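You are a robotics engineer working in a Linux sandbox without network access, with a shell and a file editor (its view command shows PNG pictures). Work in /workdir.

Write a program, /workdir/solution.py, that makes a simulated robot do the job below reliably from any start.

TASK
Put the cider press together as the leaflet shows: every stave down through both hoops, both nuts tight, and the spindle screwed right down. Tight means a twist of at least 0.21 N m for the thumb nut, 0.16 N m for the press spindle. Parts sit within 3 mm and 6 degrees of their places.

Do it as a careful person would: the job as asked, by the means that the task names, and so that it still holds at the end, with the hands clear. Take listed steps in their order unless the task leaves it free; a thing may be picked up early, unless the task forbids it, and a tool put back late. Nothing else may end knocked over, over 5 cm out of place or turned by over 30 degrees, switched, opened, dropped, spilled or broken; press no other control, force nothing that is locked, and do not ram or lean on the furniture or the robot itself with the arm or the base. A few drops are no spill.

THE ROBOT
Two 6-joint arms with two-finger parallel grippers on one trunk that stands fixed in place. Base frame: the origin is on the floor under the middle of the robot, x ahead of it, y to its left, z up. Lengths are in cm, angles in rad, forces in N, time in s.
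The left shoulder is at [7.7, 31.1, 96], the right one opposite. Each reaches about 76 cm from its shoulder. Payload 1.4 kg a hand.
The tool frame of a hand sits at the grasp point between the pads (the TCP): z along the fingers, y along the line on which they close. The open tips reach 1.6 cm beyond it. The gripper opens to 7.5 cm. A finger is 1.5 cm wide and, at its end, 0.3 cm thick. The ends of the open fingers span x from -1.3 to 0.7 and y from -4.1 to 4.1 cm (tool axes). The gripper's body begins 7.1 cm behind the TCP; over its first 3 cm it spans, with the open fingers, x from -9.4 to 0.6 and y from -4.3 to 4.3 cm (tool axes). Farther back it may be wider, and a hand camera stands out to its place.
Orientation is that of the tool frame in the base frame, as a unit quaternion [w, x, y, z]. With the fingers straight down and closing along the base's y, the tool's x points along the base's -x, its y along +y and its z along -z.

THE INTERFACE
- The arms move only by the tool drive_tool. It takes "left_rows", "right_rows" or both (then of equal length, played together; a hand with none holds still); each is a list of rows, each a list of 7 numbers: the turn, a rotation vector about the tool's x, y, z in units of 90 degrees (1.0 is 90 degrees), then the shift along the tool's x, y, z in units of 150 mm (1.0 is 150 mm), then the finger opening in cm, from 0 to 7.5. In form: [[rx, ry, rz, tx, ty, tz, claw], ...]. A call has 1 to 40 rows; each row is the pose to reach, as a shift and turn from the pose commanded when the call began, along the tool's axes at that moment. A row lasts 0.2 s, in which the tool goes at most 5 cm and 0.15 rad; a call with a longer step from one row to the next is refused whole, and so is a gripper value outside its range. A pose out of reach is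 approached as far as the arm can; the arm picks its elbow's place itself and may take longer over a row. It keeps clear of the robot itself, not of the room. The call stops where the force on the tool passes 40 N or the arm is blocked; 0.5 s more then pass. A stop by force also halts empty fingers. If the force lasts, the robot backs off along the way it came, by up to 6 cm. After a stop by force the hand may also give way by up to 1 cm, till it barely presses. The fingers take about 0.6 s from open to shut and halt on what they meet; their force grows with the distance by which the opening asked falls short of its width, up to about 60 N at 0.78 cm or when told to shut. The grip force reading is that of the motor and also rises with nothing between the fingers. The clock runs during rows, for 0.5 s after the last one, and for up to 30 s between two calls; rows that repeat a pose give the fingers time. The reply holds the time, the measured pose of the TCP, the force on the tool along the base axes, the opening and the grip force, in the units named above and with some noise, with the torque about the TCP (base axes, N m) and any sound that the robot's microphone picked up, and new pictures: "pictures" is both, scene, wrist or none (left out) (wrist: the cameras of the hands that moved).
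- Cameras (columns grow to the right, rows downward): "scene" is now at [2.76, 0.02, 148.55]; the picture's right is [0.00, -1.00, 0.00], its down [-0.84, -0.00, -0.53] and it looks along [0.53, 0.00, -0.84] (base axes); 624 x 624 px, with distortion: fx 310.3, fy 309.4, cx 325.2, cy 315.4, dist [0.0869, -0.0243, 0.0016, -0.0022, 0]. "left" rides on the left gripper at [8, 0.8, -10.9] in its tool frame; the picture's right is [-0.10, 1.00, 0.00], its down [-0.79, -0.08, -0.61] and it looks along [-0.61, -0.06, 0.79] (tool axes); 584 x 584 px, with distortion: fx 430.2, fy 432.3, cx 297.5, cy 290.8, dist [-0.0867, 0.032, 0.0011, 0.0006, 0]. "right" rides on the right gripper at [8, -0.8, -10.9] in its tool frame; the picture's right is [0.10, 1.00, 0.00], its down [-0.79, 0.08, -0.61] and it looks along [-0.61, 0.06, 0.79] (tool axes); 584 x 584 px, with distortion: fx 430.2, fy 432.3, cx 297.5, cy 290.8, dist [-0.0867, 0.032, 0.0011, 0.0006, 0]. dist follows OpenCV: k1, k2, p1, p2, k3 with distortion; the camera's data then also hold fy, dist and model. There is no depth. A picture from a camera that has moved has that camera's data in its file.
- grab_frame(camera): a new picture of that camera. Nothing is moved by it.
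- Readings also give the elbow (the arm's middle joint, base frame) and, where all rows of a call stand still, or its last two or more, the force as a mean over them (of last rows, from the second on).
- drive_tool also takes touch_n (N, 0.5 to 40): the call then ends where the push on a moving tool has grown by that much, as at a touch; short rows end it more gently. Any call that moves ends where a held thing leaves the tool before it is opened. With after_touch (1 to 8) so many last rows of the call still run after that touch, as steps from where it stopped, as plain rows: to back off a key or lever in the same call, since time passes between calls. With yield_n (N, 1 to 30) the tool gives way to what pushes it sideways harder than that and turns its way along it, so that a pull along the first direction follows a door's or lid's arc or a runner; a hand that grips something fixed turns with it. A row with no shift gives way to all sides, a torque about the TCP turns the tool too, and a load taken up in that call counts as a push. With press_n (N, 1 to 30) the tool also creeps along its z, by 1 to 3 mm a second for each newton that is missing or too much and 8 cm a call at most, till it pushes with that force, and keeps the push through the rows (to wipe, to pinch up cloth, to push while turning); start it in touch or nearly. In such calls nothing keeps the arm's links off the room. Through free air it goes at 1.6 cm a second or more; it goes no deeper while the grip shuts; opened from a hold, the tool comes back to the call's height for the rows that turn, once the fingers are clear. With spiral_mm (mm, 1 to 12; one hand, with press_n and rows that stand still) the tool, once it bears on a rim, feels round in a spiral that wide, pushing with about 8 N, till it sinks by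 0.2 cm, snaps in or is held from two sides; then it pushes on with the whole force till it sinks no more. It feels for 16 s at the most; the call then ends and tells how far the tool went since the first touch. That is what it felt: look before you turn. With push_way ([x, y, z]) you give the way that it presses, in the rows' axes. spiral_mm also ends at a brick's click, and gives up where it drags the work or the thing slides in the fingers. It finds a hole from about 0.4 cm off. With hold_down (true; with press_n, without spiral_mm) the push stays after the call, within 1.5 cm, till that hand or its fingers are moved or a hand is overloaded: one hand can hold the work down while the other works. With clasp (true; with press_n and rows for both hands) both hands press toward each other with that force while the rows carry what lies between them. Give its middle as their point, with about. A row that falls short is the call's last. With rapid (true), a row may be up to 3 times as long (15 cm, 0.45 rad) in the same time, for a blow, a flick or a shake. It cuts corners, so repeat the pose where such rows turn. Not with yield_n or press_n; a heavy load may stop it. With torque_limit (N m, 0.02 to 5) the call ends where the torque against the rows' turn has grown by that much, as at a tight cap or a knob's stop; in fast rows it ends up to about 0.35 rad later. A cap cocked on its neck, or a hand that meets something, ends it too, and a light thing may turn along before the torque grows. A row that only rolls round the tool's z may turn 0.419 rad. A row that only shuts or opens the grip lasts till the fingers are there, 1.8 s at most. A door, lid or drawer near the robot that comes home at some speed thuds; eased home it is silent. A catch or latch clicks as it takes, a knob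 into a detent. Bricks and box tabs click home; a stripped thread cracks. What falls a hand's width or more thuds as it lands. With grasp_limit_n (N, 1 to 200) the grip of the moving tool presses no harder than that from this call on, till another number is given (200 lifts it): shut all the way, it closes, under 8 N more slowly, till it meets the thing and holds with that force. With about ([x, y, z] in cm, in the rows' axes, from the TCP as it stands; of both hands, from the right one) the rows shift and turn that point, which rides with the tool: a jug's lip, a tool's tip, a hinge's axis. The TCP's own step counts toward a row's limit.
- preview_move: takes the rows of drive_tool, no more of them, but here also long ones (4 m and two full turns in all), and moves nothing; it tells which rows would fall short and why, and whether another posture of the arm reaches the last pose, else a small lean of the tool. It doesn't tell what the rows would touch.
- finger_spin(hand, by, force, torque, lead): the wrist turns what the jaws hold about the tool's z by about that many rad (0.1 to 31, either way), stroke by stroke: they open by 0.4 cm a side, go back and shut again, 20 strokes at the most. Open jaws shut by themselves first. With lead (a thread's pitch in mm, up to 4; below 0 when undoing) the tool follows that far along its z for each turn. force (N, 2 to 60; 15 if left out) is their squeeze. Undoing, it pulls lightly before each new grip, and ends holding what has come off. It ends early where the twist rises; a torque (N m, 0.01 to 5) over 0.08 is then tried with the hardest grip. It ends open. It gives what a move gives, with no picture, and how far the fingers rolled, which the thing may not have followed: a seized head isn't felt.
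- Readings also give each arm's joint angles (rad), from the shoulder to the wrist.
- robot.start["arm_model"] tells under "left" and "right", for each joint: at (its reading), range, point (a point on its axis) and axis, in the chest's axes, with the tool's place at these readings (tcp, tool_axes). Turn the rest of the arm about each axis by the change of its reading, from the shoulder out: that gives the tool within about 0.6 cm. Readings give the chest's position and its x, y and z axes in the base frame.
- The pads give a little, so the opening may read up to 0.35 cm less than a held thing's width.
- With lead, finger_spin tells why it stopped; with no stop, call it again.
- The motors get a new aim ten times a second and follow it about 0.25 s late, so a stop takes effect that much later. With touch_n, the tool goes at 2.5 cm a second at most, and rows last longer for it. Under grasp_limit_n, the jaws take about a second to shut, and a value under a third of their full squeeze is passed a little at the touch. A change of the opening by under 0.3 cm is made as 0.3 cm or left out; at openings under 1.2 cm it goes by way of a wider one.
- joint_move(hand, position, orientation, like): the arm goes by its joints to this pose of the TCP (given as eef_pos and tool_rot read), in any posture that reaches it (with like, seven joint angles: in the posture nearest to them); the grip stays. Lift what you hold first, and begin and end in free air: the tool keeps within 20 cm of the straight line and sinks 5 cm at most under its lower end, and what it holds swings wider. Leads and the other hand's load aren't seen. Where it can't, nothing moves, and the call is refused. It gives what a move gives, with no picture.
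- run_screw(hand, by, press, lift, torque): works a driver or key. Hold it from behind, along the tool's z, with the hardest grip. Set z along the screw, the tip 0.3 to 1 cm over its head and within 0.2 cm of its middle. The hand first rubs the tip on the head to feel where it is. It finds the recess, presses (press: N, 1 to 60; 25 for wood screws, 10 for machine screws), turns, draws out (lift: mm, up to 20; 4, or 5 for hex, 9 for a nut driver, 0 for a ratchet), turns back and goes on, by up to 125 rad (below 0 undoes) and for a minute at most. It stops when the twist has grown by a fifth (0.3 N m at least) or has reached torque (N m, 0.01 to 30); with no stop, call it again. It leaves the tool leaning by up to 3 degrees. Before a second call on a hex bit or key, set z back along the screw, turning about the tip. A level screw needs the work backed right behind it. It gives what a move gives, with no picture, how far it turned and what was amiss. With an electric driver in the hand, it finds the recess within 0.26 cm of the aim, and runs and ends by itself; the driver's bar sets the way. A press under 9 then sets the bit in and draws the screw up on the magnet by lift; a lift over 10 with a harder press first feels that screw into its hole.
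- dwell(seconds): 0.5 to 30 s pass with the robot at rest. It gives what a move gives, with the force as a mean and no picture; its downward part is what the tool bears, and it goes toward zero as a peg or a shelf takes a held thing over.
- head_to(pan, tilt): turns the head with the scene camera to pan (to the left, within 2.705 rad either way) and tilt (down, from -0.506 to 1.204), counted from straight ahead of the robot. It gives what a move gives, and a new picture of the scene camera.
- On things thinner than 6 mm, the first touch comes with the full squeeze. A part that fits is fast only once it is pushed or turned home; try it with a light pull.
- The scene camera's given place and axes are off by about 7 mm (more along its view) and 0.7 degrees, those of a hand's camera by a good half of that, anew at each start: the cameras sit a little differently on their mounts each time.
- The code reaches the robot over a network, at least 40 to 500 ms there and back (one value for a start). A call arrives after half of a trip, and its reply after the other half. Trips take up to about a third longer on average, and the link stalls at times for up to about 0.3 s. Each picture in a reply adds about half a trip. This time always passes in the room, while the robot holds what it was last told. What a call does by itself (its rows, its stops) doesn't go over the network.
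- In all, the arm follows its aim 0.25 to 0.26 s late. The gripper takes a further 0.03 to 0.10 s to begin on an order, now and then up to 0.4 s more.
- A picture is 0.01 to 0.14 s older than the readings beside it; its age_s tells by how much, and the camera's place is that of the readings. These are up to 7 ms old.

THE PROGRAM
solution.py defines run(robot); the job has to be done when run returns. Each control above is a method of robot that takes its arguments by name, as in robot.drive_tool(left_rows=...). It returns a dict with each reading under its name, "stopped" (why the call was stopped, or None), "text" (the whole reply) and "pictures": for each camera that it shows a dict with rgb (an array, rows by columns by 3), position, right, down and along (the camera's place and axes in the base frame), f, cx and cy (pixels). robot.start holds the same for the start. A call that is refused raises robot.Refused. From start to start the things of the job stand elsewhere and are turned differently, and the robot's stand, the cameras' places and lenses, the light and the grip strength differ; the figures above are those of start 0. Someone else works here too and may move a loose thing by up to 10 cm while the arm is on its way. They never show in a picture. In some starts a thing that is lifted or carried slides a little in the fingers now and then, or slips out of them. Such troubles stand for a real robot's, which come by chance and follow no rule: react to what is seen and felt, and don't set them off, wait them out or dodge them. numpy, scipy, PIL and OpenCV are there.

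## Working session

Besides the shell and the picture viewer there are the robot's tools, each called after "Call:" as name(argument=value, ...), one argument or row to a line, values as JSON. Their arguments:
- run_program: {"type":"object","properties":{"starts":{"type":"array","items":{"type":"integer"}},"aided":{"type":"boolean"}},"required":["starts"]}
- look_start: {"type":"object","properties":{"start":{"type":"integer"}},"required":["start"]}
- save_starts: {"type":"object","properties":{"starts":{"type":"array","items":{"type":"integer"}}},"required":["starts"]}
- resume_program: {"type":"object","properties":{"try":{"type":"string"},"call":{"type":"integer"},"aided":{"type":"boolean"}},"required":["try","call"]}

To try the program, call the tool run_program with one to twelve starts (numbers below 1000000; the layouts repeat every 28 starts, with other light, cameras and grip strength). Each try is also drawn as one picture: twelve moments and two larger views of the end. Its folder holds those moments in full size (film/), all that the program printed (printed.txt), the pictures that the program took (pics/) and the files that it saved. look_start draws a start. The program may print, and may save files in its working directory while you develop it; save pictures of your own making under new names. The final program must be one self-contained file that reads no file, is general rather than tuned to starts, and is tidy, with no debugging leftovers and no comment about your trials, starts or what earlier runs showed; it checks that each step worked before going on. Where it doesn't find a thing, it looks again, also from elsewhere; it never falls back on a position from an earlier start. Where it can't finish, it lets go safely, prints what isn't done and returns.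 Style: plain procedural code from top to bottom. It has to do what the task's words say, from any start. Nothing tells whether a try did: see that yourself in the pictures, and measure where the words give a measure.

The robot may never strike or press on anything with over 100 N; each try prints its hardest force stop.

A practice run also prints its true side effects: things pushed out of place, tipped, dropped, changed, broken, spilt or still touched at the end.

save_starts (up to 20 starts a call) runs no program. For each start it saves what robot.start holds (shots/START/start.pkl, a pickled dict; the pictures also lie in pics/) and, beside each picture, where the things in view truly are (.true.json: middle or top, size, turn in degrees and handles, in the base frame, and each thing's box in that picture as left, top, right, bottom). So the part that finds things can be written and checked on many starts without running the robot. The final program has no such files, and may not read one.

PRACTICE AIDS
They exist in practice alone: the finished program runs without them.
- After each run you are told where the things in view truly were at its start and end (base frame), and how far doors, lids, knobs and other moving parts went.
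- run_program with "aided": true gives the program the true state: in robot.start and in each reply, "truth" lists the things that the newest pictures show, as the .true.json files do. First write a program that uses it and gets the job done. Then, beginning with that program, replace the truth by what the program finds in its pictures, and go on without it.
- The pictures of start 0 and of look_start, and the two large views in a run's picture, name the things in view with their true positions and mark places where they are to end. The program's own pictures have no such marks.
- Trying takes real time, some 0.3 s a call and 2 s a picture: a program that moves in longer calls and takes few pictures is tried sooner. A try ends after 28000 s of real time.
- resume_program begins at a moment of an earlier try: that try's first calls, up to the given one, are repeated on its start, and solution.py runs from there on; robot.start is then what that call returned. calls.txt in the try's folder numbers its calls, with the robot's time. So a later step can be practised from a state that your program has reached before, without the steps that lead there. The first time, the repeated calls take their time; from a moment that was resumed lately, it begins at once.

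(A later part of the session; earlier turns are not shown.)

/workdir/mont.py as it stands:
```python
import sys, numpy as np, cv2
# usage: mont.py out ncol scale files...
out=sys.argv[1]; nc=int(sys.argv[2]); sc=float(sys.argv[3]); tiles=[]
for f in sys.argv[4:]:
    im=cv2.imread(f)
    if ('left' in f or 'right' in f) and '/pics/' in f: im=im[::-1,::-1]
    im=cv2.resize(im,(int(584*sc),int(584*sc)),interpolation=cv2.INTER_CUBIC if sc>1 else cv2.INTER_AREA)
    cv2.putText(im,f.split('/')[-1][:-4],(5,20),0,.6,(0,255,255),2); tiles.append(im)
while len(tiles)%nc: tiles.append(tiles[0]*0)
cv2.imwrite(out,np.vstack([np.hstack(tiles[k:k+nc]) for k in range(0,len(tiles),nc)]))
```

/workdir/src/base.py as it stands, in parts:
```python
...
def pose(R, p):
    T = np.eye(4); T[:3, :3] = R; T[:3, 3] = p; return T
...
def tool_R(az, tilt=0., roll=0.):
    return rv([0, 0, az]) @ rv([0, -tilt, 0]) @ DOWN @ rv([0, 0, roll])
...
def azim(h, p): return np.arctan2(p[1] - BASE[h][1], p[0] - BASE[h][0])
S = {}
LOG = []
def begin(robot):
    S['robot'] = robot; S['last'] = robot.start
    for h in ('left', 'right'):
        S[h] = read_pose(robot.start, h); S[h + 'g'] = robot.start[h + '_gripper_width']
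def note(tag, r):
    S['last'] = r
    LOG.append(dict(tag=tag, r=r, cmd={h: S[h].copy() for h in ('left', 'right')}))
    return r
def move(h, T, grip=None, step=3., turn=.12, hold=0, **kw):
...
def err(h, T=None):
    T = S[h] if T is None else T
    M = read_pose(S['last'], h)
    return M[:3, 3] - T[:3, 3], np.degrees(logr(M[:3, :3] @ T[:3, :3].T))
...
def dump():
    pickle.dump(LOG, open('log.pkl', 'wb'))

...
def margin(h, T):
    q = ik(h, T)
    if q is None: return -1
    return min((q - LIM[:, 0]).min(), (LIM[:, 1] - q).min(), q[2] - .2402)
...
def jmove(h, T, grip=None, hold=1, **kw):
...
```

Call:
run_program(
  starts=[0,2,6,7,10,13],
)

```text
start 0: the program ran to its end; ended at 42 s after 44 calls; force stops 0; side effects: none; picture: runs/005_start0/film.png
truly, at the start (base frame, cm): press pan middle [66.3, -6.1, 83.0], turned -86.0 degrees; hoop frame middle [70.4, -37.1, 77.1], turned 87.0 degrees; stave middle [47.2, 31.9, 79.1], turned -83.0 degrees; stave middle [47.7, 27.3, 79.1], turned -83.0 degrees; stave middle [48.3, 22.7, 79.1], turned -83.0 degrees; stave middle [48.8, 18.2, 79.1], turned -83.0 degrees; stave middle [49.3, 13.6, 79.1], turned -83.0 degrees; stave middle [52.3, 32.5, 79.1], turned -83.0 degrees; stave middle [52.9, 27.9, 79.1], turned -83.0 degrees; stave middle [53.4, 23.4, 79.1], turned -83.0 degrees; stave middle [54.0, 18.8, 79.1], turned -83.0 degrees; stave middle [54.5, 14.2, 79.1], turned -83.0 degrees; wooden plunger middle [44.4, -12.8, 79.2], turned -105.0 degrees; crossbeam middle [72.3, 31.3, 75.1], turned -80.0 degrees; spacer sleeve middle [62.3, -24.0, 76.8], turned -54.0 degrees; spacer sleeve middle [49.2, -51.3, 76.8], turned 119.0 degrees
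truly, at the end (base frame, cm): press pan middle [66.3, -6.1, 83.0], turned -86.0 degrees; hoop frame middle [70.4, -37.1, 77.1], turned 87.0 degrees; stave middle [47.2, 31.9, 79.1], turned -83.0 degrees; stave middle [47.7, 27.3, 79.1], turned -83.0 degrees; stave middle [48.3, 22.7, 79.1], turned -83.0 degrees; stave middle [48.8, 18.2, 79.1], turned -83.0 degrees; stave middle [49.3, 13.6, 79.1], turned -83.0 degrees; stave middle [52.3, 32.5, 79.1], turned -83.0 degrees; stave middle [52.9, 27.9, 79.1], turned -83.0 degrees; stave middle [53.4, 23.4, 79.1], turned -83.0 degrees; stave middle [54.0, 18.8, 79.1], turned -83.0 degrees; stave middle [54.5, 14.2, 79.1], turned -83.0 degrees; wooden plunger middle [44.4, -12.8, 79.2], turned -105.0 degrees; crossbeam middle [72.3, 31.3, 75.1], turned -80.0 degrees; spacer sleeve middle [62.3, -24.0, 76.8], turned -54.0 degrees; spacer sleeve middle [49.2, -51.3, 76.8], turned 119.0 degrees
29 -1.32] 24.9
ax2 0.3 [ 1.1 -0.9  1.5] [-0.17 -0.18 -0.15] [-1.3 -0.3 -1.5] [0.0, -0.03, 0.01] [-1.85  1.92 -6.64  1.26  3.29  0.68] 25.8
ax2 0.5 [ 0.7 -0.7 -0.2] [-0.16 -0.07 -0.25] [-0.9  0.5 -1.1] [0.0, -0.03, -0.02] [-1.85  2.23 -1.03 -0.66  3.29  0.68] 26.6
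ax2 1.0 [0.1 0.1 0.1] [-0.09 -0.17 -0.01] [-2.2 -0.3 -1.4] [0.0, -0.01, 0.01] [ 0.15 -0.45  2.24 -4.25  3.29  0.68] 27.5
ax2 0.9 [0.1 0.1 1.1] [-0.09 -0.17 -0.01] [-1.1 -1.2 -1. ] [-0.03, -0.03, 0.0] [ 0.15  0.54 -3.3   0.31  3.29  0.68] 28.4
ax2 0.8 [ 0.3 -0.6  0.5] [-0.11 -0.06 -0.01] [0.6 0.2 0.9] [0.0, 0.03, 0.01] [ 0.15  1.5  -3.8   1.84  3.29 -1.32] 29.3
ax2 0.7 [-0.2 -0.5 -1.1] [-0.12  0.05 -0.  ] [4.3 1.5 0.7] [0.0, 0.03, -0.06] [ 0.15  0.43  2.74 -0.64  3.29 -1.32] 30.1
ax2 0.5 [-0.1 -0.7 -1.1] [-0.12  0.05 -0.  ] [ 1.5  0.8 -0.1] [0.0, 0.02, 0.0] [ 0.15  0.23  1.97 -0.66  3.29 -1.32] 31.0
ax2 0.0 [ 0.5 -1.  -0.4] [-0.09  0.06 -0.11] [2. 1. 0.] [-0.05, 0.01, 0.0] [-1.85  2.28 -3.25  2.51  1.29 -1.32] 31.9
away [ 0.34 -1.08  0.4 ] [-0.2  -0.19 -0.04] [-3.5 -0.4 -1.8] [0.03, 0.0, 0.0] [-1.25 -1.72  1.65 -2.53  1.01 -1.15] 32.8
back [ 0.6 -0.6 -1. ] [-0.12  0.05 -0.  ] [2.3 0.5 0.3] [-0.03, 0.01, 0.02] [-1.85  4.28 -4.25  2.51  1.29 -3.32] 33.7
away [ 1.15 -0.64 -1.42] [-0.12  0.05 -0.  ] [-0.2  0.1 -0.6] [-0.02, -0.05, -0.03] [-1.15  3.39  0.72 -3.11  0.36 -2.15] 34.5
back [ 1.  -1.1 -1. ] [-0.09  0.17  0.25] [ 2.3 -0.1  1.1] [0.02, 0.02, 0.01] [-3.85  4.28 -3.25  0.51 -3.71 -6.32] 35.4
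away [ 0.46 -1.97 -1.06] [0.02 0.19 0.28] [-4.4 -0.6 -1.6] [0.01, 0.06, 0.05] [-5.71  1.57  0.2   0.32 -5.81 -9.38] 36.3
back [1.7 0.8 0.4] [ 0.02 -0.15  0.02] [2.1 0.9 0.7] [-0.01, -0.03, -0.04] [  0.15   6.28 -10.25   0.51  -0.71   0.68] 37.1
away [ 1.25  0.13 -1.91] [-0.12  0.05 -0.  ] [3.  1.5 0.6] [-0.03, 0.02, -0.02] [-0.4   7.23 -1.79 -3.25  2.32 -0.89] 38.0
back [ 1.  -0.9 -0.3] [-0.02 -0.05  0.13] [-5.6 -1.3 -2.9] [0.01, -0.01, -0.03] [-1.85  2.28 -3.25 -0.49 -1.71 -4.32] 38.9
away [ 1.05 -0.91 -2.14] [ 0.06 -0.03  0.27] [4.4 0.8 2.3] [0.01, 0.0, -0.01] [-3.27  2.84  4.74 -8.79 -3.78 -6.96] 39.8
back [ 0.  -1.2 -2.8] [-0.01  0.07  0.03] [-5.2  0.  -1.9] [-0.04, -0.03, -0.02] [-3.85 -0.72 12.75 -9.49 -1.71 -3.32] 40.6
away [-0.08 -1.86 -2.54] [-0.12  0.05 -0.  ] [3.3 1.2 1.2] [0.01, 0.04, -0.02] [-2.76 -0.77  8.89 -5.95  0.63 -3.33] 41.5
back [ 0.2 -1.7 -1. ] [-0.02 -0.05  0.13] [-4.  -0.8 -1.8] [-0.02, -0.01, 0.0] [-3.85 -2.72  7.75 -6.49 -1.71 -6.32] 42.4
wall 1798790845.6538846 34.133219718933105

start 2: the program ran to its end; ended at 42 s after 44 calls; force stops 0; side effects: none; picture: runs/005_start2/film.png
truly, at the start (base frame, cm): press pan middle [63.2, -1.1, 83.0], turned -100.0 degrees; hoop frame middle [70.1, -30.7, 77.1], turned 134.0 degrees; stave middle [43.4, 39.4, 79.1], turned -89.0 degrees; stave middle [43.5, 34.8, 79.1], turned -89.0 degrees; stave middle [43.6, 30.2, 79.1], turned -89.0 degrees; stave middle [43.7, 25.6, 79.1], turned -89.0 degrees; stave middle [43.9, 21.0, 79.1], turned -89.0 degrees; stave middle [48.6, 39.6, 79.1], turned -89.0 degrees; stave middle [48.7, 35.0, 79.1], turned -89.0 degrees; stave middle [48.8, 30.4, 79.1], turned -89.0 degrees; stave middle [48.9, 25.8, 79.1], turned -89.0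 degrees; stave middle [49.0, 21.2, 79.1], turned -89.0 degrees; wooden plunger middle [44.6, -44.7, 79.2], turned 18.0 degrees; crossbeam middle [62.6, 26.2, 75.1], turned -78.0 degrees; spacer sleeve middle [54.6, -17.6, 76.8], turned -55.0 degrees; spacer sleeve middle [49.2, -13.7, 76.8], turned -81.0 degrees
truly, at the end (base frame, cm): press pan middle [63.2, -1.1, 83.0], turned -100.0 degrees; hoop frame middle [70.1, -30.7, 77.1], turned 134.0 degrees; stave middle [43.4, 39.4, 79.1], turned -89.0 degrees; stave middle [43.5, 34.8, 79.1], turned -89.0 degrees; stave middle [43.6, 30.2, 79.1], turned -89.0 degrees; stave middle [43.7, 25.6, 79.1], turned -89.0 degrees; stave middle [43.9, 21.0, 79.1], turned -89.0 degrees; stave middle [48.6, 39.6, 79.1], turned -89.0 degrees; stave middle [48.7, 35.0, 79.1], turned -89.0 degrees; stave middle [48.8, 30.4, 79.1], turned -89.0 degrees; stave middle [48.9, 25.8, 79.1], turned -89.0 degrees; stave middle [49.0, 21.2, 79.1], turned -89.0 degrees; wooden plunger middle [44.6, -44.7, 79.2], turned 18.0 degrees; crossbeam middle [62.6, 26.2, 75.1], turned -78.0 degrees; spacer sleeve middle [54.6, -17.6, 76.8], turned -55.0 degrees; spacer sleeve middle [49.2, -13.7, 76.8], turned -81.0 degrees
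68] 24.6
ax2 0.3 [ 0.5 -0.3 -0.8] [-0.09  0.06 -0.11] [-0.3  0.4 -1.8] [0.01, -0.03, -0.03] [ 0.15  1.92  0.36 -1.74  3.29  0.68] 25.5
ax2 0.5 [ 0.1 -0.3 -1.7] [-0.09  0.06 -0.11] [ 0.5 -0.1 -0.8] [-0.01, -0.04, -0.01] [ 0.15 -1.77  7.97 -5.66  3.29  0.68] 26.3
ax2 1.0 [ 0.  -0.6 -0.2] [-0.08 -0.05 -0.12] [-2.3 -0.3 -0.2] [0.02, -0.01, -0.01] [ 0.15 -4.45  7.24 -4.25  3.29  0.68] 27.2
ax2 0.9 [ 0.  -0.6  0.8] [-0.08 -0.05 -0.12] [-1.4 -0.5 -1.4] [0.01, -0.02, -0.03] [ 0.15 -1.46  1.7   0.31  1.29  0.68] 28.0
ax2 0.8 [ 0.1 -0.6  1.3] [-0.08 -0.05 -0.12] [0.8 0.5 1.5] [-0.01, 0.04, -0.01] [ 0.15 -0.5  -3.8   3.84  3.29  0.68] 28.9
ax2 0.7 [-0.9 -1.1 -1.1] [-0.13  0.3  -0.12] [2.7 0.6 0.3] [0.0, 0.01, 0.0] [-1.85  0.43  2.74  3.36  1.29 -1.32] 29.7
ax2 0.5 [-0.3 -0.6 -0.2] [-0.14  0.19 -0.01] [1.4 1.2 0.4] [-0.02, 0.04, -0.04] [ 0.15  2.23 -3.03  5.34  1.29  0.68] 30.6
ax2 0.0 [-0.7 -0.5 -0.7] [-0.16  0.3  -0.01] [3.4 0.8 1. ] [0.01, 0.02, 0.0] [ 0.15  1.28 -3.25  6.51  1.29  0.68] 31.4
away [ 0.54  0.02 -0.1 ] [-0.11 -0.06 -0.01] [-3.4 -0.9 -1.4] [-0.01, -0.03, -0.04] [-0.25  1.28 -0.35 -2.53  3.01 -0.15] 32.2
back [-0.4 -0.6 -0.2] [-0.19  0.29  0.1 ] [ 3.   1.2 -0.3] [0.0, -0.01, 0.01] [ 0.15  2.28 -6.25  7.51  1.29 -1.32] 33.1
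away [-0.25  0.06 -0.42] [-0.12  0.05 -0.  ] [-2.3  1.5 -1.6] [0.0, -0.04, -0.02] [ 0.85 -0.61  1.72 -0.11  2.36 -0.15] 33.9
back [-0.3  0.1 -0.1] [-0.09  0.17  0.25] [2.6 0.8 1.2] [-0.03, 0.04, 0.01] [ 0.15  1.28 -3.25  4.51 -0.71 -3.32] 34.8
away [0.26 0.73 0.04] [ 0.08 -0.17  0.28] [-4.8 -0.9 -3.2] [0.02, -0.04, 0.04] [ 1.29 -0.43 -1.8  -1.68 -1.81 -3.38] 35.6
back [ 0.4  0.3 -0.9] [-0.03  0.21  0.01] [4.1 1.2 1.6] [-0.02, 0.0, 0.0] [ 2.15  8.28 -8.25  6.51  1.29  0.68] 36.5
away [-0.45  0.33 -0.61] [-0.16  0.3  -0.01] [4.4 1.1 1.5] [0.0, 0.05, -0.04] [ 1.6   3.23 -4.79  6.75  2.32  1.11] 37.3
back [0.  0.  0.8] [-0.   -0.18  0.14] [-3.2 -0.5 -2.6] [0.0, -0.04, -0.01] [ 0.15 -2.72  2.75 -2.49 -0.71 -3.32] 38.2
away [-0.55 -0.01 -1.34] [-0.1   0.28  0.25] [3.9 0.8 0.3] [0.0, 0.05, 0.03] [ 0.73  0.84  1.74  2.21 -1.78 -2.96] 39.0
back [-0.6  0.4  0.6] [ 0.02 -0.15  0.02] [-4.3 -1.  -1.7] [-0.02, -0.05, -0.02] [ 0.15 -4.72  5.75 -4.49 -0.71  0.68] 39.9
away [-0.78 -0.16 -0.64] [-0.16  0.3  -0.01] [4.7 1.9 1.2] [-0.03, 0.05, 0.02] [ 0.24  2.23 -1.11  4.05  2.63  1.67] 40.8
back [-0.3  0.   0.1] [-0.   -0.18  0.14] [-4.9 -1.8 -1.7] [0.06, -0.05, 0.03] [ 0.15 -4.72  3.75 -2.49 -0.71 -3.32] 41.7
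wall 1798790865.560849 31.521317958831787

start 6: the program ran to its end; ended at 40 s after 44 calls; force stops 0; side effects: none; picture: runs/005_start6/film.png
truly, at the start (base frame, cm): press pan middle [64.1, -8.5, 83.0], turned -91.0 degrees; hoop frame middle [71.1, -36.7, 77.1], turned 94.0 degrees; stave middle [45.1, 33.7, 79.1], turned -87.0 degrees; stave middle [45.3, 29.1, 79.1], turned -87.0 degrees; stave middle [45.5, 24.5, 79.1], turned -87.0 degrees; stave middle [45.8, 19.9, 79.1], turned -87.0 degrees; stave middle [46.0, 15.3, 79.1], turned -87.0 degrees; stave middle [50.3, 33.9, 79.1], turned -87.0 degrees; stave middle [50.5, 29.3, 79.1], turned -87.0 degrees; stave middle [50.7, 24.7, 79.1], turned -87.0 degrees; stave middle [51.0, 20.1, 79.1], turned -87.0 degrees; stave middle [51.2, 15.5, 79.1], turned -87.0 degrees; wooden plunger middle [44.5, -14.7, 79.2], turned 79.0 degrees; crossbeam middle [71.1, 23.9, 75.1], turned 20.0 degrees; spacer sleeve middle [71.1, -54.0, 76.8], turned -153.0 degrees; spacer sleeve middle [59.6, -42.0, 76.8], turned 83.0 degrees
truly, at the end (base frame, cm): press pan middle [64.1, -8.5, 83.0], turned -91.0 degrees; hoop frame middle [71.1, -36.7, 77.1], turned 94.0 degrees; stave middle [45.1, 33.7, 79.1], turned -87.0 degrees; stave middle [45.3, 29.1, 79.1], turned -87.0 degrees; stave middle [45.5, 24.5, 79.1], turned -87.0 degrees; stave middle [45.8, 19.9, 79.1], turned -87.0 degrees; stave middle [46.0, 15.3, 79.1], turned -87.0 degrees; stave middle [50.3, 33.9, 79.1], turned -87.0 degrees; stave middle [50.5, 29.3, 79.1], turned -87.0 degrees; stave middle [50.7, 24.7, 79.1], turned -87.0 degrees; stave middle [51.0, 20.1, 79.1], turned -87.0 degrees; stave middle [51.2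, 15.5, 79.1], turned -87.0 degrees; wooden plunger middle [44.5, -14.7, 79.2], turned 79.0 degrees; crossbeam middle [71.1, 23.9, 75.1], turned 20.0 degrees; spacer sleeve middle [71.1, -54.0, 76.8], turned -153.0 degrees; spacer sleeve middle [59.6, -42.0, 76.8], turned 83.0 degrees
6
ax2 0.3 [0.4 0.4 0.9] [ 0.04  0.08 -0.19] [-2.2  0.2 -1.7] [0.01, 0.01, -0.03] [ 0.15  3.92 -9.64  7.26  1.29  5.68] 24.4
ax2 0.5 [1.2 0.6 1.6] [ 0.19 -0.13 -0.17] [-3.5 -1.3 -2.4] [0.0, -0.02, -0.02] [  0.15   4.23 -11.03   5.34   1.29   5.68] 25.2
ax2 1.0 [ 0.3 -0.5  1. ] [ 0.09 -0.03 -0.31] [-3.4 -0.1 -1.2] [0.02, 0.01, -0.05] [-1.85  0.55 -3.76  1.75  1.29  3.68] 26.1
ax2 0.9 [ 0.4 -0.5  1.5] [ 0.09 -0.03 -0.31] [-2.2 -0.4 -1.1] [-0.03, -0.03, -0.02] [-1.85  1.54 -9.3   6.31  1.29  3.68] 26.9
ax2 0.8 [ 0.1 -0.5  0.7] [ 0.07  0.11 -0.32] [0.3 1.3 1.5] [-0.01, 0.03, -0.04] [-1.85  2.5  -8.8   8.84  1.29  3.68] 27.7
ax2 0.7 [-0.6 -0.6  0.1] [ 0.03  0.33 -0.31] [2.  1.1 1. ] [-0.01, 0.02, -0.02] [-1.85  3.43 -7.26  9.36  1.29  3.68] 28.5
ax2 0.5 [ 0.  -0.9  0.5] [ 0.05  0.22 -0.31] [1.2 1.1 1.5] [-0.02, 0.04, -0.02] [ -1.85   5.23 -11.03  12.34   1.29   3.68] 29.3
ax2 0.0 [-0.6 -0.7 -0.1] [ 0.01  0.32 -0.2 ] [3.5 0.8 1.2] [0.02, 0.0, 0.01] [-1.85  2.28 -6.25  9.51  1.29  3.68] 30.1
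away [0.54 0.12 1.2 ] [ 0.09 -0.03 -0.31] [-3.9 -0.1 -1.9] [0.01, -0.05, 0.0] [-0.25  1.28 -7.35  3.47  1.01  5.85] 30.9
back [-0.5 -0.6 -0.5] [ 0.01  0.32 -0.2 ] [ 3.9 -0.2  1.5] [-0.01, 0.06, -0.01] [-1.85  4.28 -4.25  6.51  1.29  2.68] 31.7
away [-0.45 -0.04  0.18] [ 0.04  0.08 -0.19] [-1.   0.8 -1.1] [-0.02, -0.03, -0.03] [ 0.85 -0.61  0.72  1.89  0.36  4.85] 32.5
back [-0.8 -0.6  0. ] [0.06 0.33 0.05] [ 2.7 -0.4  0.8] [0.01, 0.08, 0.03] [-1.85  1.28 -1.25  4.51 -1.71 -1.32] 33.4
away [0.36 0.23 1.34] [ 0.24 -0.15  0.09] [-5.  -1.6 -2.3] [0.02, -0.04, 0.03] [-0.71 -0.43 -1.8   0.32 -3.81 -0.38] 34.2
back [-0.1  1.1 -0.6] [ 0.12  0.34 -0.17] [6.1 1.2 2.2] [-0.02, 0.07, -0.04] [ 2.15  4.28 -6.25  6.51 -0.71  5.68] 35.0
away [-1.05 -0.57 -1.71] [ 0.01  0.32 -0.2 ] [4.3 1.2 1.3] [-0.01, 0.07, 0.0] [-0.4   2.23  2.21  1.75  0.32  4.11] 35.8
back [-0.7 -0.2  0.8] [ 0.16 -0.13 -0.06] [-4.1 -1.2 -2.8] [-0.01, -0.02, 0.05] [ 0.15 -5.72  7.75 -4.49 -1.71  0.68] 36.6
away [-0.25  0.59 -0.44] [ 0.09  0.34 -0.06] [4.2 0.6 1.6] [0.0, 0.07, 0.03] [ 0.73  4.84 -5.26  7.21 -3.78  0.04] 37.4
back [-0.5  1.   1.9] [ 0.16 -0.13 -0.06] [-4.6 -0.2 -2. ] [0.03, -0.05, 0.01] [ 0.15 -2.72 -1.25  2.51 -1.71  3.68] 38.2
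away [-1.28 -0.56  0.16] [ 0.01  0.32 -0.2 ] [3.9 0.9 2.4] [0.01, 0.02, -0.06] [-1.76  2.23 -5.11 10.05  0.63  3.67] 39.0
back [ 0.6 -0.5  1.5] [ 0.16 -0.13 -0.06] [-4.6 -1.1 -2.6] [0.0, 0.02, 0.0] [-1.85  1.28 -6.25  2.51 -1.71 -1.32] 39.8
wall 1798790842.4949045 30.761907815933228

start 7: the program ran to its end; ended at 41 s after 44 calls; force stops 0; side effects: none; picture: runs/005_start7/film.png
truly, at the start (base frame, cm): press pan middle [54.5, 2.9, 83.0], turned -25.0 degrees; hoop frame middle [67.9, -21.1, 77.1], turned 180.0 degrees; stave middle [48.1, 40.6, 79.1], turned -83.0 degrees; stave middle [48.6, 36.1, 79.1], turned -83.0 degrees; stave middle [49.2, 31.5, 79.1], turned -83.0 degrees; stave middle [49.7, 26.9, 79.1], turned -83.0 degrees; stave middle [50.2, 22.3, 79.1], turned -83.0 degrees; stave middle [53.2, 41.2, 79.1], turned -83.0 degrees; stave middle [53.8, 36.7, 79.1], turned -83.0 degrees; stave middle [54.3, 32.1, 79.1], turned -83.0 degrees; stave middle [54.9, 27.5, 79.1], turned -83.0 degrees; stave middle [55.4, 23.0, 79.1], turned -83.0 degrees; wooden plunger middle [48.6, -17.3, 79.2], turned -84.0 degrees; crossbeam middle [68.0, 39.3, 75.1], turned -44.0 degrees; spacer sleeve middle [45.7, -37.1, 76.8], turned 109.0 degrees; spacer sleeve middle [63.9, -35.7, 76.8], turned 26.0 degrees
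truly, at the end (base frame, cm): press pan middle [54.5, 2.9, 83.0], turned -25.0 degrees; hoop frame middle [67.9, -21.1, 77.1], turned 180.0 degrees; stave middle [48.1, 40.6, 79.1], turned -83.0 degrees; stave middle [48.6, 36.1, 79.1], turned -83.0 degrees; stave middle [49.2, 31.5, 79.1], turned -83.0 degrees; stave middle [49.7, 26.9, 79.1], turned -83.0 degrees; stave middle [50.2, 22.3, 79.1], turned -83.0 degrees; stave middle [53.2, 41.2, 79.1], turned -83.0 degrees; stave middle [53.8, 36.7, 79.1], turned -83.0 degrees; stave middle [54.3, 32.1, 79.1], turned -83.0 degrees; stave middle [54.9, 27.5, 79.1], turned -83.0 degrees; stave middle [55.4, 23.0, 79.1], turned -83.0 degrees; wooden plunger middle [48.6, -17.3, 79.2], turned -84.0 degrees; crossbeam middle [68.0, 39.3, 75.1], turned -44.0 degrees; spacer sleeve middle [45.7, -37.1, 76.8], turned 109.0 degrees; spacer sleeve middle [63.9, -35.7, 76.8], turned 26.0 degrees
.2
ax2 0.3 [ 0.2  0.3 -1.1] [-0.25 -0.19 -0.29] [ 0.2 -0.2  0.3] [0.02, 0.0, -0.05] [ 3.15 -1.08  7.36 -6.74  6.29  3.68] 25.1
ax2 0.5 [0.8 0.5 0.3] [-0.13 -0.29 -0.26] [-2.3  0.  -1.2] [-0.01, -0.01, 0.0] [ 2.15 -1.77  1.97 -7.66  6.29  3.68] 25.9
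ax2 1.0 [ 0.1  0.4 -0.3] [-0.25 -0.19 -0.29] [-4.9 -1.1 -2.5] [-0.01, -0.03, -0.02] [ 2.15 -2.45  7.24 -7.25  6.29  3.68] 26.8
ax2 0.9 [0.3 0.4 0.6] [-0.25 -0.19 -0.29] [-2.   0.1  0. ] [-0.01, 0.01, -0.01] [ 2.15 -1.46 -0.3  -2.69  6.29  3.68] 27.7
ax2 0.8 [-0.2  0.  -0.7] [-0.27 -0.08 -0.28] [ 1.1  0.4 -0.3] [-0.02, 0.02, -0.04] [ 2.15 -0.5   3.2  -1.16  6.29  3.68] 28.5
ax2 0.7 [-0.2  0.   0.4] [-0.27 -0.08 -0.28] [ 0.4  0.1 -0.4] [-0.03, -0.01, -0.06] [ 2.15  0.43 -2.26  3.36  6.29  3.68] 29.4
ax2 0.5 [-0.9  0.  -0.5] [-0.2   0.18 -0.26] [2.4 1.  1.2] [0.01, 0.0, -0.05] [ 2.15 -1.77  1.97  1.34  6.29  3.68] 30.2
ax2 0.0 [-1.2 -0.4 -1. ] [-0.31  0.16 -0.29] [3.2 1.2 0.8] [-0.02, 0.05, -0.02] [ 2.15 -2.72  7.75 -2.49  6.29  3.68] 31.0
away [ 0.34 -0.58 -0.  ] [-0.13 -0.29 -0.26] [-4.2 -1.2 -2.2] [-0.01, -0.04, -0.02] [-0.25 -3.72  6.65 -7.53  7.01  1.85] 31.9
back [-0.7 -0.6 -1. ] [-0.33  0.16 -0.18] [4.3 1.4 0.3] [0.04, -0.01, -0.02] [ 0.15 -0.72  3.75 -0.49  5.29  0.68] 32.7
away [ 0.35  0.56 -0.42] [-0.25 -0.19 -0.29] [-2.2 -0.4 -0.8] [0.0, -0.06, -0.03] [ 1.85 -1.61  5.72 -7.11  5.36  2.85] 33.6
back [-0.1 -0.8  0.1] [-0.23  0.03 -0.03] [2.1 0.1 0.8] [0.03, 0.01, 0.02] [ 0.15 -0.72  0.75  2.51  1.29 -3.32] 34.4
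away [-1.44  0.23 -0.46] [-0.12  0.05 -0.  ] [-2.9 -0.4 -0.8] [-0.01, 0.04, 0.01] [ 1.29 -7.43 12.2  -5.68  1.19 -0.38] 35.3
back [-0.3  1.3 -0.6] [-0.21  0.07 -0.16] [3.5 1.9 1.8] [-0.02, 0.03, -0.01] [ 3.15  1.28  0.75 -0.49  5.29  3.68] 36.1
away [ 0.35  0.63 -0.41] [-0.29  0.05 -0.29] [4.3 1.2 1.3] [0.02, 0.05, -0.03] [ 3.6   5.23 -4.79  3.75  7.32  4.11] 36.9
back [ 0.1 -0.4  0.7] [-0.18 -0.32 -0.03] [-6.  -1.4 -2. ] [0.0, 0.03, 0.03] [ 2.15 -4.72  5.75 -6.49  5.29 -1.32] 37.8
away [-0.75  0.59 -1.04] [-0.15  0.05  0.11] [5.3 1.  0.8] [0.02, 0.03, -0.04] [ 2.73 -2.16  6.74 -3.79  2.22  0.04] 38.6
back [-1.4  1.1  0.2] [-0.11 -0.06 -0.01] [-5.  -0.8 -3.1] [0.0, -0.04, -0.01] [ 3.15 -5.72  9.75 -4.49  3.29  3.68] 39.5
away [-0.98  0.34 -0.94] [-0.12  0.19 -0.12] [3.3 1.6 1.5] [-0.03, -0.02, 0.01] [2.24 1.23 1.89 3.05 3.63 3.67] 40.3
back [-0.6 -0.3 -0.1] [-0.12 -0.17  0.1 ] [-3.6 -1.3 -1.7] [-0.01, -0.04, -0.03] [ 0.15 -5.72  9.75 -6.49  1.29 -3.32] 41.1
wall 1798790863.989843 30.284196138381958

start 10: the program ran to its end; ended at 38 s after 44 calls; force stops 0; side effects: none; picture: runs/005_start10/film.png
truly, at the start (base frame, cm): press pan middle [67.7, -13.7, 83.0], turned -86.0 degrees; hoop frame middle [69.3, -46.2, 77.1], turned 9.0 degrees; stave middle [48.2, 29.7, 79.1], turned -93.0 degrees; stave middle [47.9, 25.1, 79.1], turned -93.0 degrees; stave middle [47.7, 20.5, 79.1], turned -93.0 degrees; stave middle [47.4, 15.9, 79.1], turned -93.0 degrees; stave middle [47.1, 11.3, 79.1], turned -93.0 degrees; stave middle [53.4, 29.4, 79.1], turned -93.0 degrees; stave middle [53.1, 24.8, 79.1], turned -93.0 degrees; stave middle [52.9, 20.2, 79.1], turned -93.0 degrees; stave middle [52.6, 15.6, 79.1], turned -93.0 degrees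; stave middle [52.3, 11.0, 79.1], turned -93.0 degrees; wooden plunger middle [48.0, -0.9, 79.2], turned 145.0 degrees; crossbeam middle [73.6, 25.6, 75.1], turned -127.0 degrees; spacer sleeve middle [55.1, -48.1, 76.8], turned 22.0 degrees; spacer sleeve middle [47.4, -13.0, 76.8], turned -175.0 degrees
truly, at the end (base frame, cm): press pan middle [67.7, -13.7, 83.0], turned -86.0 degrees; hoop frame middle [69.3, -46.2, 77.1], turned 9.0 degrees; stave middle [48.2, 29.7, 79.1], turned -93.0 degrees; stave middle [47.9, 25.1, 79.1], turned -93.0 degrees; stave middle [47.7, 20.5, 79.1], turned -93.0 degrees; stave middle [47.4, 15.9, 79.1], turned -93.0 degrees; stave middle [47.1, 11.3, 79.1], turned -93.0 degrees; stave middle [53.4, 29.4, 79.1], turned -93.0 degrees; stave middle [53.1, 24.8, 79.1], turned -93.0 degrees; stave middle [52.9, 20.2, 79.1], turned -93.0 degrees; stave middle [52.6, 15.6, 79.1], turned -93.0 degrees; stave middle [52.3, 11.0, 79.1], turned -93.0 degrees; wooden plunger middle [48.0, -0.9, 79.2], turned 145.0 degrees; crossbeam middle [73.6, 25.6, 75.1], turned -127.0 degrees; spacer sleeve middle [55.1, -48.1, 76.8], turned 22.0 degrees; spacer sleeve middle [47.4, -13.0, 76.8], turned -175.0 degrees
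.69  3.29  0.68] 22.8
ax2 0.3 [ 0.2 -0.2 -0.9] [-0.12  0.19 -0.12] [ 0.4  0.6 -0.3] [0.0, -0.02, -0.01] [ 0.15  3.92 -1.64  1.26  3.29  0.68] 23.6
ax2 0.5 [ 0.3  0.4 -0.2] [-0.12  0.05 -0.  ] [-1.8  0.5 -1.3] [0.02, -0.06, 0.01] [ 2.15  2.23 -3.03  1.34  3.29  2.68] 24.4
ax2 1.0 [0.4 0.2 0.3] [-0.11 -0.06 -0.01] [-3.3 -0.6 -0.7] [0.04, -0.07, -0.05] [ 0.15  0.55 -3.76  1.75  3.29  0.68] 25.2
ax2 0.9 [-0.2 -0.2  0.5] [-0.09  0.06 -0.11] [1.8 0.4 0.5] [0.02, 0.03, 0.01] [ 0.15  1.54 -3.3   4.31  3.29  0.68] 25.9
ax2 0.8 [-0.5  0.6  0.3] [-0.14  0.19 -0.01] [0.9 0.1 0.9] [-0.02, 0.02, 0.01] [ 2.15  2.5  -5.8   6.84  3.29  0.68] 26.7
ax2 0.7 [-1.2  0.2 -0.6] [-0.16  0.3  -0.01] [2.2 0.3 1.1] [0.01, 0.04, -0.02] [ 2.15  2.43 -4.26  8.36  3.29  0.68] 27.5
ax2 0.5 [-0.2 -0.4 -0.5] [-0.24  0.29 -0.15] [2.  1.1 1.3] [-0.01, 0.04, -0.01] [ 0.15  4.23 -6.03  8.34  3.29  0.68] 28.2
ax2 0.0 [-1.  -0.8 -1.2] [-0.26  0.4  -0.14] [3.7 1.2 0.2] [-0.02, 0.0, 0.01] [ 0.15  2.28 -1.25  6.51  3.29  0.68] 29.0
away [ 0.24 -0.68  0.3 ] [-0.08 -0.05 -0.12] [-1.5 -0.3 -1.8] [-0.01, -0.04, -0.03] [-1.25  1.28 -3.35  1.47  1.01 -0.15] 29.8
back [ 0.  -0.1 -0.9] [-0.19  0.29  0.1 ] [3.4 1.3 0.9] [-0.04, 0.04, 0.0] [ 0.15  6.28 -8.25  7.51  1.29 -1.32] 30.6
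away [-0.05  0.66 -0.82] [-0.13  0.3  -0.12] [-0.7  0.8 -1.3] [0.01, -0.03, -0.05] [ 1.85  3.39 -3.28  3.89  2.36  0.85] 31.4
back [ 0.   0.7 -0.3] [0.01 0.3  0.28] [4.6 0.6 2.4] [0.02, 0.02, 0.07] [ 0.15  6.28 -8.25  7.51 -1.71 -1.32] 32.1
away [-1.24  0.83  0.14] [-0.02  0.29  0.39] [-3.7 -1.6 -1.4] [-0.01, 0.0, 0.01] [ 1.29  1.57 -3.8   7.32 -1.81 -3.38] 32.9
back [-0.4  0.8 -1.1] [-0.03  0.21  0.01] [4.2 1.  1.7] [-0.01, 0.06, -0.02] [ 2.15  2.28 -1.25  2.51  1.29  0.68] 33.7
away [-0.45  0.23 -1.01] [-0.01  0.21 -0.1 ] [3.4 1.2 1.4] [-0.04, 0.06, -0.03] [ 1.6   3.23 -1.79  3.75  2.32  3.11] 34.5
back [0.3 0.5 0.8] [-0.07  0.06  0.25] [-5.5 -1.5 -3.5] [0.02, -0.03, 0.02] [ 2.15  2.28 -8.25  6.51 -0.71 -1.32] 35.2
away [-0.05  0.59 -1.34] [0.02 0.19 0.28] [4.9 0.2 2. ] [0.02, 0.07, 0.01] [ 0.73  2.84 -0.26  0.21 -3.78 -2.96] 36.0
back [-1.   1.7 -0.2] [0.08 0.19 0.06] [-5.2 -0.6 -2.4] [0.0, -0.05, 0.01] [ 3.15 -0.72  2.75  0.51 -0.71  2.68] 36.8
away [-0.08  0.24 -1.34] [-0.13  0.3  -0.12] [2.6 0.  1.5] [-0.02, 0.04, -0.01] [ 0.24  6.23 -3.11  4.05  2.63  1.67] 37.5
back [-0.2 -0.2  0.2] [-0.02 -0.05  0.13] [-4.8 -1.9 -2.4] [0.03, -0.04, 0.03] [ 0.15 -0.72  0.75  0.51 -1.71 -3.32] 38.3
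wall 1798790841.4920402 30.319126844406128

start 13: the program ran to its end; ended at 44 s after 44 calls; force stops 0; side effects: none; picture: runs/005_start13/film.png
truly, at the start (base frame, cm): press pan middle [55.3, 1.5, 83.0], turned 179.0 degrees; hoop frame middle [66.6, -38.8, 77.1], turned -43.0 degrees; stave middle [38.0, 41.2, 79.1], turned -89.0 degrees; stave middle [38.0, 36.6, 79.1], turned -89.0 degrees; stave middle [38.1, 32.0, 79.1], turned -89.0 degrees; stave middle [38.2, 27.4, 79.1], turned -89.0 degrees; stave middle [38.2, 22.8, 79.1], turned -89.0 degrees; stave middle [43.2, 41.3, 79.1], turned -89.0 degrees; stave middle [43.2, 36.7, 79.1], turned -89.0 degrees; stave middle [43.3, 32.1, 79.1], turned -89.0 degrees; stave middle [43.4, 27.5, 79.1], turned -89.0 degrees; stave middle [43.4, 22.9, 79.1], turned -89.0 degrees; wooden plunger middle [35.7, -12.3, 79.2], turned 8.0 degrees; crossbeam middle [59.4, 32.6, 75.1], turned 168.0 degrees; spacer sleeve middle [61.8, -17.3, 76.8], turned -39.0 degrees; spacer sleeve middle [42.1, -39.6, 76.8], turned 5.0 degrees
truly, at the end (base frame, cm): press pan middle [55.3, 1.5, 83.0], turned 179.0 degrees; hoop frame middle [66.6, -38.8, 77.1], turned -43.0 degrees; stave middle [38.0, 41.2, 79.1], turned -89.0 degrees; stave middle [38.0, 36.6, 79.1], turned -89.0 degrees; stave middle [38.1, 32.0, 79.1], turned -89.0 degrees; stave middle [38.2, 27.4, 79.1], turned -89.0 degrees; stave middle [38.2, 22.8, 79.1], turned -89.0 degrees; stave middle [43.2, 41.3, 79.1], turned -89.0 degrees; stave middle [43.2, 36.7, 79.1], turned -89.0 degrees; stave middle [43.3, 32.1, 79.1], turned -89.0 degrees; stave middle [43.4, 27.5, 79.1], turned -89.0 degrees; stave middle [43.4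, 22.9, 79.1], turned -89.0 degrees; wooden plunger middle [35.7, -12.3, 79.2], turned 8.0 degrees; crossbeam middle [59.4, 32.6, 75.1], turned 168.0 degrees; spacer sleeve middle [61.8, -17.3, 76.8], turned -39.0 degrees; spacer sleeve middle [42.1, -39.6, 76.8], turned 5.0 degrees
9 -3.71  0.68] 25.5
ax2 0.3 [0.2 0.5 0.5] [ 0.25 -0.   -0.03] [-0.2 -0.7 -0.6] [-0.03, -0.03, -0.02] [ 0.15  1.92 -4.64  1.26 -1.71  2.68] 26.4
ax2 0.5 [0.7 0.4 1. ] [ 0.16 -0.13 -0.06] [-2.6 -0.3 -1.2] [0.01, -0.01, -0.01] [ 0.15  2.23 -5.03  1.34 -3.71  2.68] 27.3
ax2 1.0 [-0.3  0.9  1.1] [ 0.24 -0.12  0.07] [-2.2 -0.5 -1.6] [0.01, -0.03, -0.01] [ 2.15 -2.45 -1.76  1.75 -1.71  2.68] 28.2
ax2 0.9 [-0.4  0.5  1.5] [ 0.22 -0.01  0.08] [0.2 0.1 0.1] [0.0, -0.01, -0.03] [ 0.15  0.54 -5.3   4.31 -3.71  2.68] 29.1
ax2 0.8 [-0.5  0.2  0.6] [ 0.11  0.2  -0.05] [0.4 0.  1.3] [-0.03, -0.02, 0.01] [ 0.15  1.5  -3.8   4.84 -3.71  2.68] 30.0
ax2 0.7 [-0.5  0.5  0.6] [ 0.11  0.2  -0.05] [4.8 1.  1.6] [0.01, 0.05, 0.01] [ 0.15  0.43 -4.26  4.36 -1.71  2.68] 30.9
ax2 0.5 [-0.4  0.3 -0.6] [ 0.1   0.23 -0.07] [4.7 1.6 2.1] [-0.02, 0.01, -0.06] [-1.85  2.23 -3.03  5.34 -3.71  0.68] 31.8
ax2 0.0 [0.  0.5 0.2] [ 0.11  0.2  -0.05] [5.7 1.1 1.7] [-0.02, 0.03, -0.03] [ 0.15  4.28 -8.25  6.51 -3.71  0.68] 32.7
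away [0.04 1.32 1.1 ] [ 0.14 -0.02 -0.06] [-6.5 -0.8 -2.6] [-0.07, -0.05, -0.02] [ 1.75  1.28 -7.35  3.47 -1.99  3.85] 33.5
back [-0.5 -0.5 -0.3] [ 0.2   0.35 -0.04] [3.5 1.  1.4] [0.0, 0.01, -0.01] [-1.85  2.28 -3.25  6.51 -3.71  0.68] 34.4
away [-0.15  0.46  0.68] [ 0.14 -0.02 -0.06] [-1.5  0.5 -1.9] [-0.03, -0.03, 0.0] [ 0.85 -0.61 -3.28  1.89 -1.64  2.85] 35.3
back [-0.4  0.3  0.7] [0.16 0.21 0.2 ] [ 0.3 -0.6 -0.5] [0.01, 0.06, 0.01] [-1.85  2.28 -8.25  9.51 -5.71 -1.32] 36.2
away [ 0.36 -0.57  2.34] [ 0.33 -0.13  0.23] [3.9 0.8 1.4] [0.03, 0.05, -0.01] [-4.71 -0.43 -8.8   7.32 -8.81 -5.38] 37.3
back [-0.6  0.1 -1. ] [ 0.18  0.46 -0.03] [3.8 0.5 2.4] [0.0, 0.03, 0.0] [-1.85  2.28 -3.25  6.51 -3.71  0.68] 38.2
away [ 0.35 -0.27 -1.41] [ 0.18  0.46 -0.03] [4.4 2.1 2.3] [-0.01, 0.03, -0.05] [-2.4   5.23 -3.79  3.75 -3.68  1.11] 39.1
back [-0.2  0.2  0.4] [ 0.24 -0.15  0.09] [-3.1 -1.1 -2.2] [0.0, -0.04, 0.0] [-1.85 -4.72  3.75 -4.49 -5.71 -1.32] 40.0
away [-1.65  0.39 -1.64] [0.27 0.22 0.22] [4.6 1.7 0.8] [0.02, 0.05, 0.05] [-1.27 -4.16 11.74 -3.79 -6.78 -1.96] 40.9
back [-2.   0.2 -1.1] [ 0.24 -0.12  0.07] [-5.1 -0.6 -1.7] [0.05, -0.05, -0.02] [  0.15 -11.72  23.75 -13.49  -5.71   2.68] 41.8
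away [-1.08  0.74 -2.34] [ 0.2   0.35 -0.04] [5.4 1.3 0.7] [0.02, 0.03, -0.06] [ 0.24  1.23  6.89 -2.95 -1.37  3.67] 42.6
back [ 1.   0.2 -0.5] [ 0.24 -0.15  0.09] [-4.3 -1.1 -1.4] [0.01, -0.03, 0.0] [-1.85 -0.72  2.75 -6.49 -5.71 -3.32] 43.5
wall 1798790846.848792 35.250234842300415
```

```bash
cd /workdir
cat >> src/base.py <<'E'
def say(*a):
    with open('out.txt', 'a') as f: print(*a, file=f)
def view_pose(h, p, psi, tilt, d, x=0.):
    R = tool_R(psi, tilt)
    return pose(R, np.asarray(p, float) - R @ [x, 0, d])
E
cat > src/e3.py <<'E'
def run(robot):
    begin(robot)
    tr={}
    for t in robot.start['truth']: tr.setdefault(t['name'],[]).append(np.array(t['centre']))
    def park(h): jmove(h,pose(tool_R(1.0*(1 if h=='left' else -1),.3),[24,55*(1 if h=='left' else -1),102]))
    def up(h):
        T=S[h].copy()
        for z in (99,97,95):
            T[2,3]=max(z,S[h][2,3])
            if margin(h,T)>.02: return move(h,T)
    def views(h,p,lst):
        for dpsi,tilt,d,x in lst:
            T=view_pose(h,p,azim(h,p)+np.radians(dpsi),np.radians(tilt),d,x)
            if margin(h,T)<.03: say('skip',p,dpsi,tilt,d); continue
            r=jmove(h,T,pictures='wrist',hold=2); say(len(LOG),p,dpsi,tilt,d,r['stopped'],err(h))
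    park('left'); park('right'); note('scene',robot.grab_frame(camera='scene'))
    p=tr['hoop frame'][0]
    views('right',p,[(0,10,19,-1),(0,10,11,-1),(50,10,11,-1),(100,0,11,-1),(-50,10,11,-1),(-100,0,11,-1),(0,0,9,-1),(0,30,12,-1),(0,45,14,-1),(0,0,14,0)])
    up('right')
    p=tr['wooden plunger'][0]
    views('right',p,[(0,0,16,0),(60,-10,16,0),(-40,15,14,0)])
    p=np.array([32.6,-31.6,77])
    views('right',p,[(0,0,16,0),(0,0,8,0),(60,0,7,0),(0,-15,7,0),(-60,10,7,0)])
    up('right')
    p=tr['press pan'][0]-[0,0,3]
    views('right',p,[(0,20,22,-3),(-30,30,22,-3),(20,40,24,-3),(-60,20,22,-3)])
    park('right')
    views('left',p,[(0,20,22,-3),(30,30,22,-3),(-20,40,24,-3),(70,15,21,-3),(-70,15,21,-3)])
    p=tr['crossbeam'][0]
    views('left',p,[(0,0,22,-2),(40,0,20,-2),(45,0,12,-1),(-20,0,12,-1),(45,-15,8,0)])
    up('left')
    p=np.mean(tr['stave'],0)
    views('left',p,[(0,0,18,-2),(0,20,14,-2),(70,10,14,-2),(-70,10,14,-2),(0,0,9,0)])
    up('left')
    p=np.array([47,24,76.])
    views('left',p,[(0,10,18,-2),(0,0,11,-2),(60,0,11,-2),(-50,0,11,-2)])
    up('left'); park('left')
    dump()
E
cat src/base.py src/e3.py > solution.py
```

```text
(no output)
```

Call:
run_program(
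  starts=[22],
  aided=true,
)

```text
start 22: the program ran to its end; ended at 122 s after 46 calls; force stops 0; side effects: none; picture: runs/006_start22/film.png
truly, at the start (base frame, cm): press pan middle [45.1, 7.0, 83.0], turned -83.0 degrees; hoop frame middle [55.4, -29.9, 77.1], turned -100.0 degrees; stave middle [36.3, 51.1, 79.1], turned -88.0 degrees; stave middle [36.5, 46.5, 79.1], turned -88.0 degrees; stave middle [36.7, 41.9, 79.1], turned -88.0 degrees; stave middle [36.9, 37.3, 79.1], turned -88.0 degrees; stave middle [37.1, 32.7, 79.1], turned -88.0 degrees; stave middle [41.5, 51.3, 79.1], turned -88.0 degrees; stave middle [41.7, 46.7, 79.1], turned -88.0 degrees; stave middle [41.9, 42.1, 79.1], turned -88.0 degrees; stave middle [42.1, 37.5, 79.1], turned -88.0 degrees; stave middle [42.3, 33.0, 79.1], turned -88.0 degrees; wooden plunger middle [34.1, -13.1, 79.2], turned -85.0 degrees; crossbeam middle [26.5, 8.4, 75.1], turned 90.0 degrees; spacer sleeve middle [32.6, -31.6, 76.8], turned -50.0 degrees; spacer sleeve middle [26.5, -12.8, 76.8], turned 81.0 degrees
truly, at the end (base frame, cm): press pan middle [45.1, 7.0, 83.0], turned -83.0 degrees; hoop frame middle [55.4, -29.9, 77.1], turned -100.0 degrees; stave middle [36.3, 51.1, 79.1], turned -88.0 degrees; stave middle [36.5, 46.5, 79.1], turned -88.0 degrees; stave middle [36.7, 41.9, 79.1], turned -88.0 degrees; stave middle [36.9, 37.3, 79.1], turned -88.0 degrees; stave middle [37.1, 32.7, 79.1], turned -88.0 degrees; stave middle [41.5, 51.3, 79.1], turned -88.0 degrees; stave middle [41.7, 46.7, 79.1], turned -88.0 degrees; stave middle [41.9, 42.1, 79.1], turned -88.0 degrees; stave middle [42.1, 37.5, 79.1], turned -88.0 degrees; stave middle [42.3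, 33.0, 79.1], turned -88.0 degrees; wooden plunger middle [34.1, -13.1, 79.2], turned -85.0 degrees; crossbeam middle [26.5, 8.4, 75.1], turned 90.0 degrees; spacer sleeve middle [32.6, -31.6, 76.8], turned -50.0 degrees; spacer sleeve middle [26.5, -12.8, 76.8], turned 81.0 degrees
```

```bash
cd /workdir; cut -c1-60 runs/006_start22/out.txt; ls runs/006_start22/pics/*.png | xargs -n1 basename | tr '\n' ' '; P=runs/006_start22/pics; python3 mont.py v/a.png 6 .55 $(ls $P/*.png | tail -n +4)
```

```text
4 [ 55.4 -29.9  77.1] 0 10 19 None (array([-0.13,  0.1 ,  0.
5 [ 55.4 -29.9  77.1] 0 10 11 None (array([-0.03, -0.01,  0.
6 [ 55.4 -29.9  77.1] 50 10 11 None (array([-0.  ,  0.02,  0
7 [ 55.4 -29.9  77.1] 100 0 11 None (array([ 0.06, -0.07, -0
8 [ 55.4 -29.9  77.1] -50 10 11 None (array([-0.05,  0.01, -
9 [ 55.4 -29.9  77.1] -100 0 11 None (array([-0.01,  0.  ,  
skip [ 55.4 -29.9  77.1] 0 0 9
10 [ 55.4 -29.9  77.1] 0 30 12 None (array([-0.08, -0.01, -0
11 [ 55.4 -29.9  77.1] 0 45 14 None (array([-0.05, -0.12, -0
skip [ 55.4 -29.9  77.1] 0 0 14
13 [ 34.1 -13.1  79.2] 0 0 16 None (array([-0.11, -0.02,  0.
14 [ 34.1 -13.1  79.2] 60 -10 16 None (array([-0.12,  0.04, 
15 [ 34.1 -13.1  79.2] -40 15 14 None (array([-0.14, -0.04, 
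16 [ 32.6 -31.6  77. ] 0 0 16 None (array([-0.1 ,  0.01,  0.
17 [ 32.6 -31.6  77. ] 0 0 8 None (array([-0.16,  0.07,  0.0
18 [ 32.6 -31.6  77. ] 60 0 7 None (array([-0.15, -0.02,  0.
19 [ 32.6 -31.6  77. ] 0 -15 7 None (array([ 0.03, -0.01,  0
20 [ 32.6 -31.6  77. ] -60 10 7 None (array([-0.13, -0.01,  
22 [45.1  7.  80. ] 0 20 22 None (array([-0.03, -0.  ,  0.17
23 [45.1  7.  80. ] -30 30 22 None (array([-0.05, -0.04, -0.
24 [45.1  7.  80. ] 20 40 24 None (array([-0.02, -0.07,  0. 
skip [45.1  7.  80. ] -60 20 22
26 [45.1  7.  80. ] 0 20 22 None (array([0.07, 0.09, 0.19]),
27 [45.1  7.  80. ] 30 30 22 None (array([-0.1 ,  0.05,  0.0
28 [45.1  7.  80. ] -20 40 24 None (array([-0.07,  0.05,  0.
skip [45.1  7.  80. ] 70 15 21
skip [45.1  7.  80. ] -70 15 21
29 [26.5  8.4 75.1] 0 0 22 None (array([ 0.04, -0.05,  0.16]
30 [26.5  8.4 75.1] 40 0 20 None (array([-0.04,  0.05,  0.01
31 [26.5  8.4 75.1] 45 0 12 None (array([0.08, 0.01, 0.16]),
32 [26.5  8.4 75.1] -20 0 12 None (array([0.05, 0.  , 0.07])
33 [26.5  8.4 75.1] 45 -15 8 None (array([-0.08,  0.06, -0.0
35 [39.3  42.01 79.1 ] 0 0 18 None (array([-0.02, -0.01, -0.
36 [39.3  42.01 79.1 ] 0 20 14 None (array([ 0.03, -0.04, -0
37 [39.3  42.01 79.1 ] 70 10 14 None (array([-0.01,  0.05, -
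38 [39.3  42.01 79.1 ] -70 10 14 None (array([-0.03,  0.02, 
39 [39.3  42.01 79.1 ] 0 0 9 None (array([-0.05, -0.01, -0.0
41 [47. 24. 76.] 0 10 18 None (array([-0.02,  0.09, -0.01]),
42 [47. 24. 76.] 0 0 11 None (array([0.08, 0.18, 0.23]), arr
43 [47. 24. 76.] 60 0 11 None (array([-0.04,  0.03, -0.01]),
44 [47. 24. 76.] -50 0 11 None (array([ 0.89, -0.04,  0.04])
000_left.png 000_right.png 000_scene.png 004_scene.png 005_right.png 006_right.png 008_right.png 009_right.png 010_right.png 012_right.png 013_right.png 015_right.png 017_right.png 019_right.png 020_right.png 022_right.png 023_right.png 024_right.png 026_right.png 027_right.png 030_right.png 032_right.png 033_right.png 036_left.png 037_left.png 039_left.png 040_left.png 041_left.png 043_left.png 044_left.png 045_left.png 048_left.png 049_left.png 051_left.png 052_left.png 054_left.png 056_left.png 058_left.png 059_left.png 060_left.png 
```

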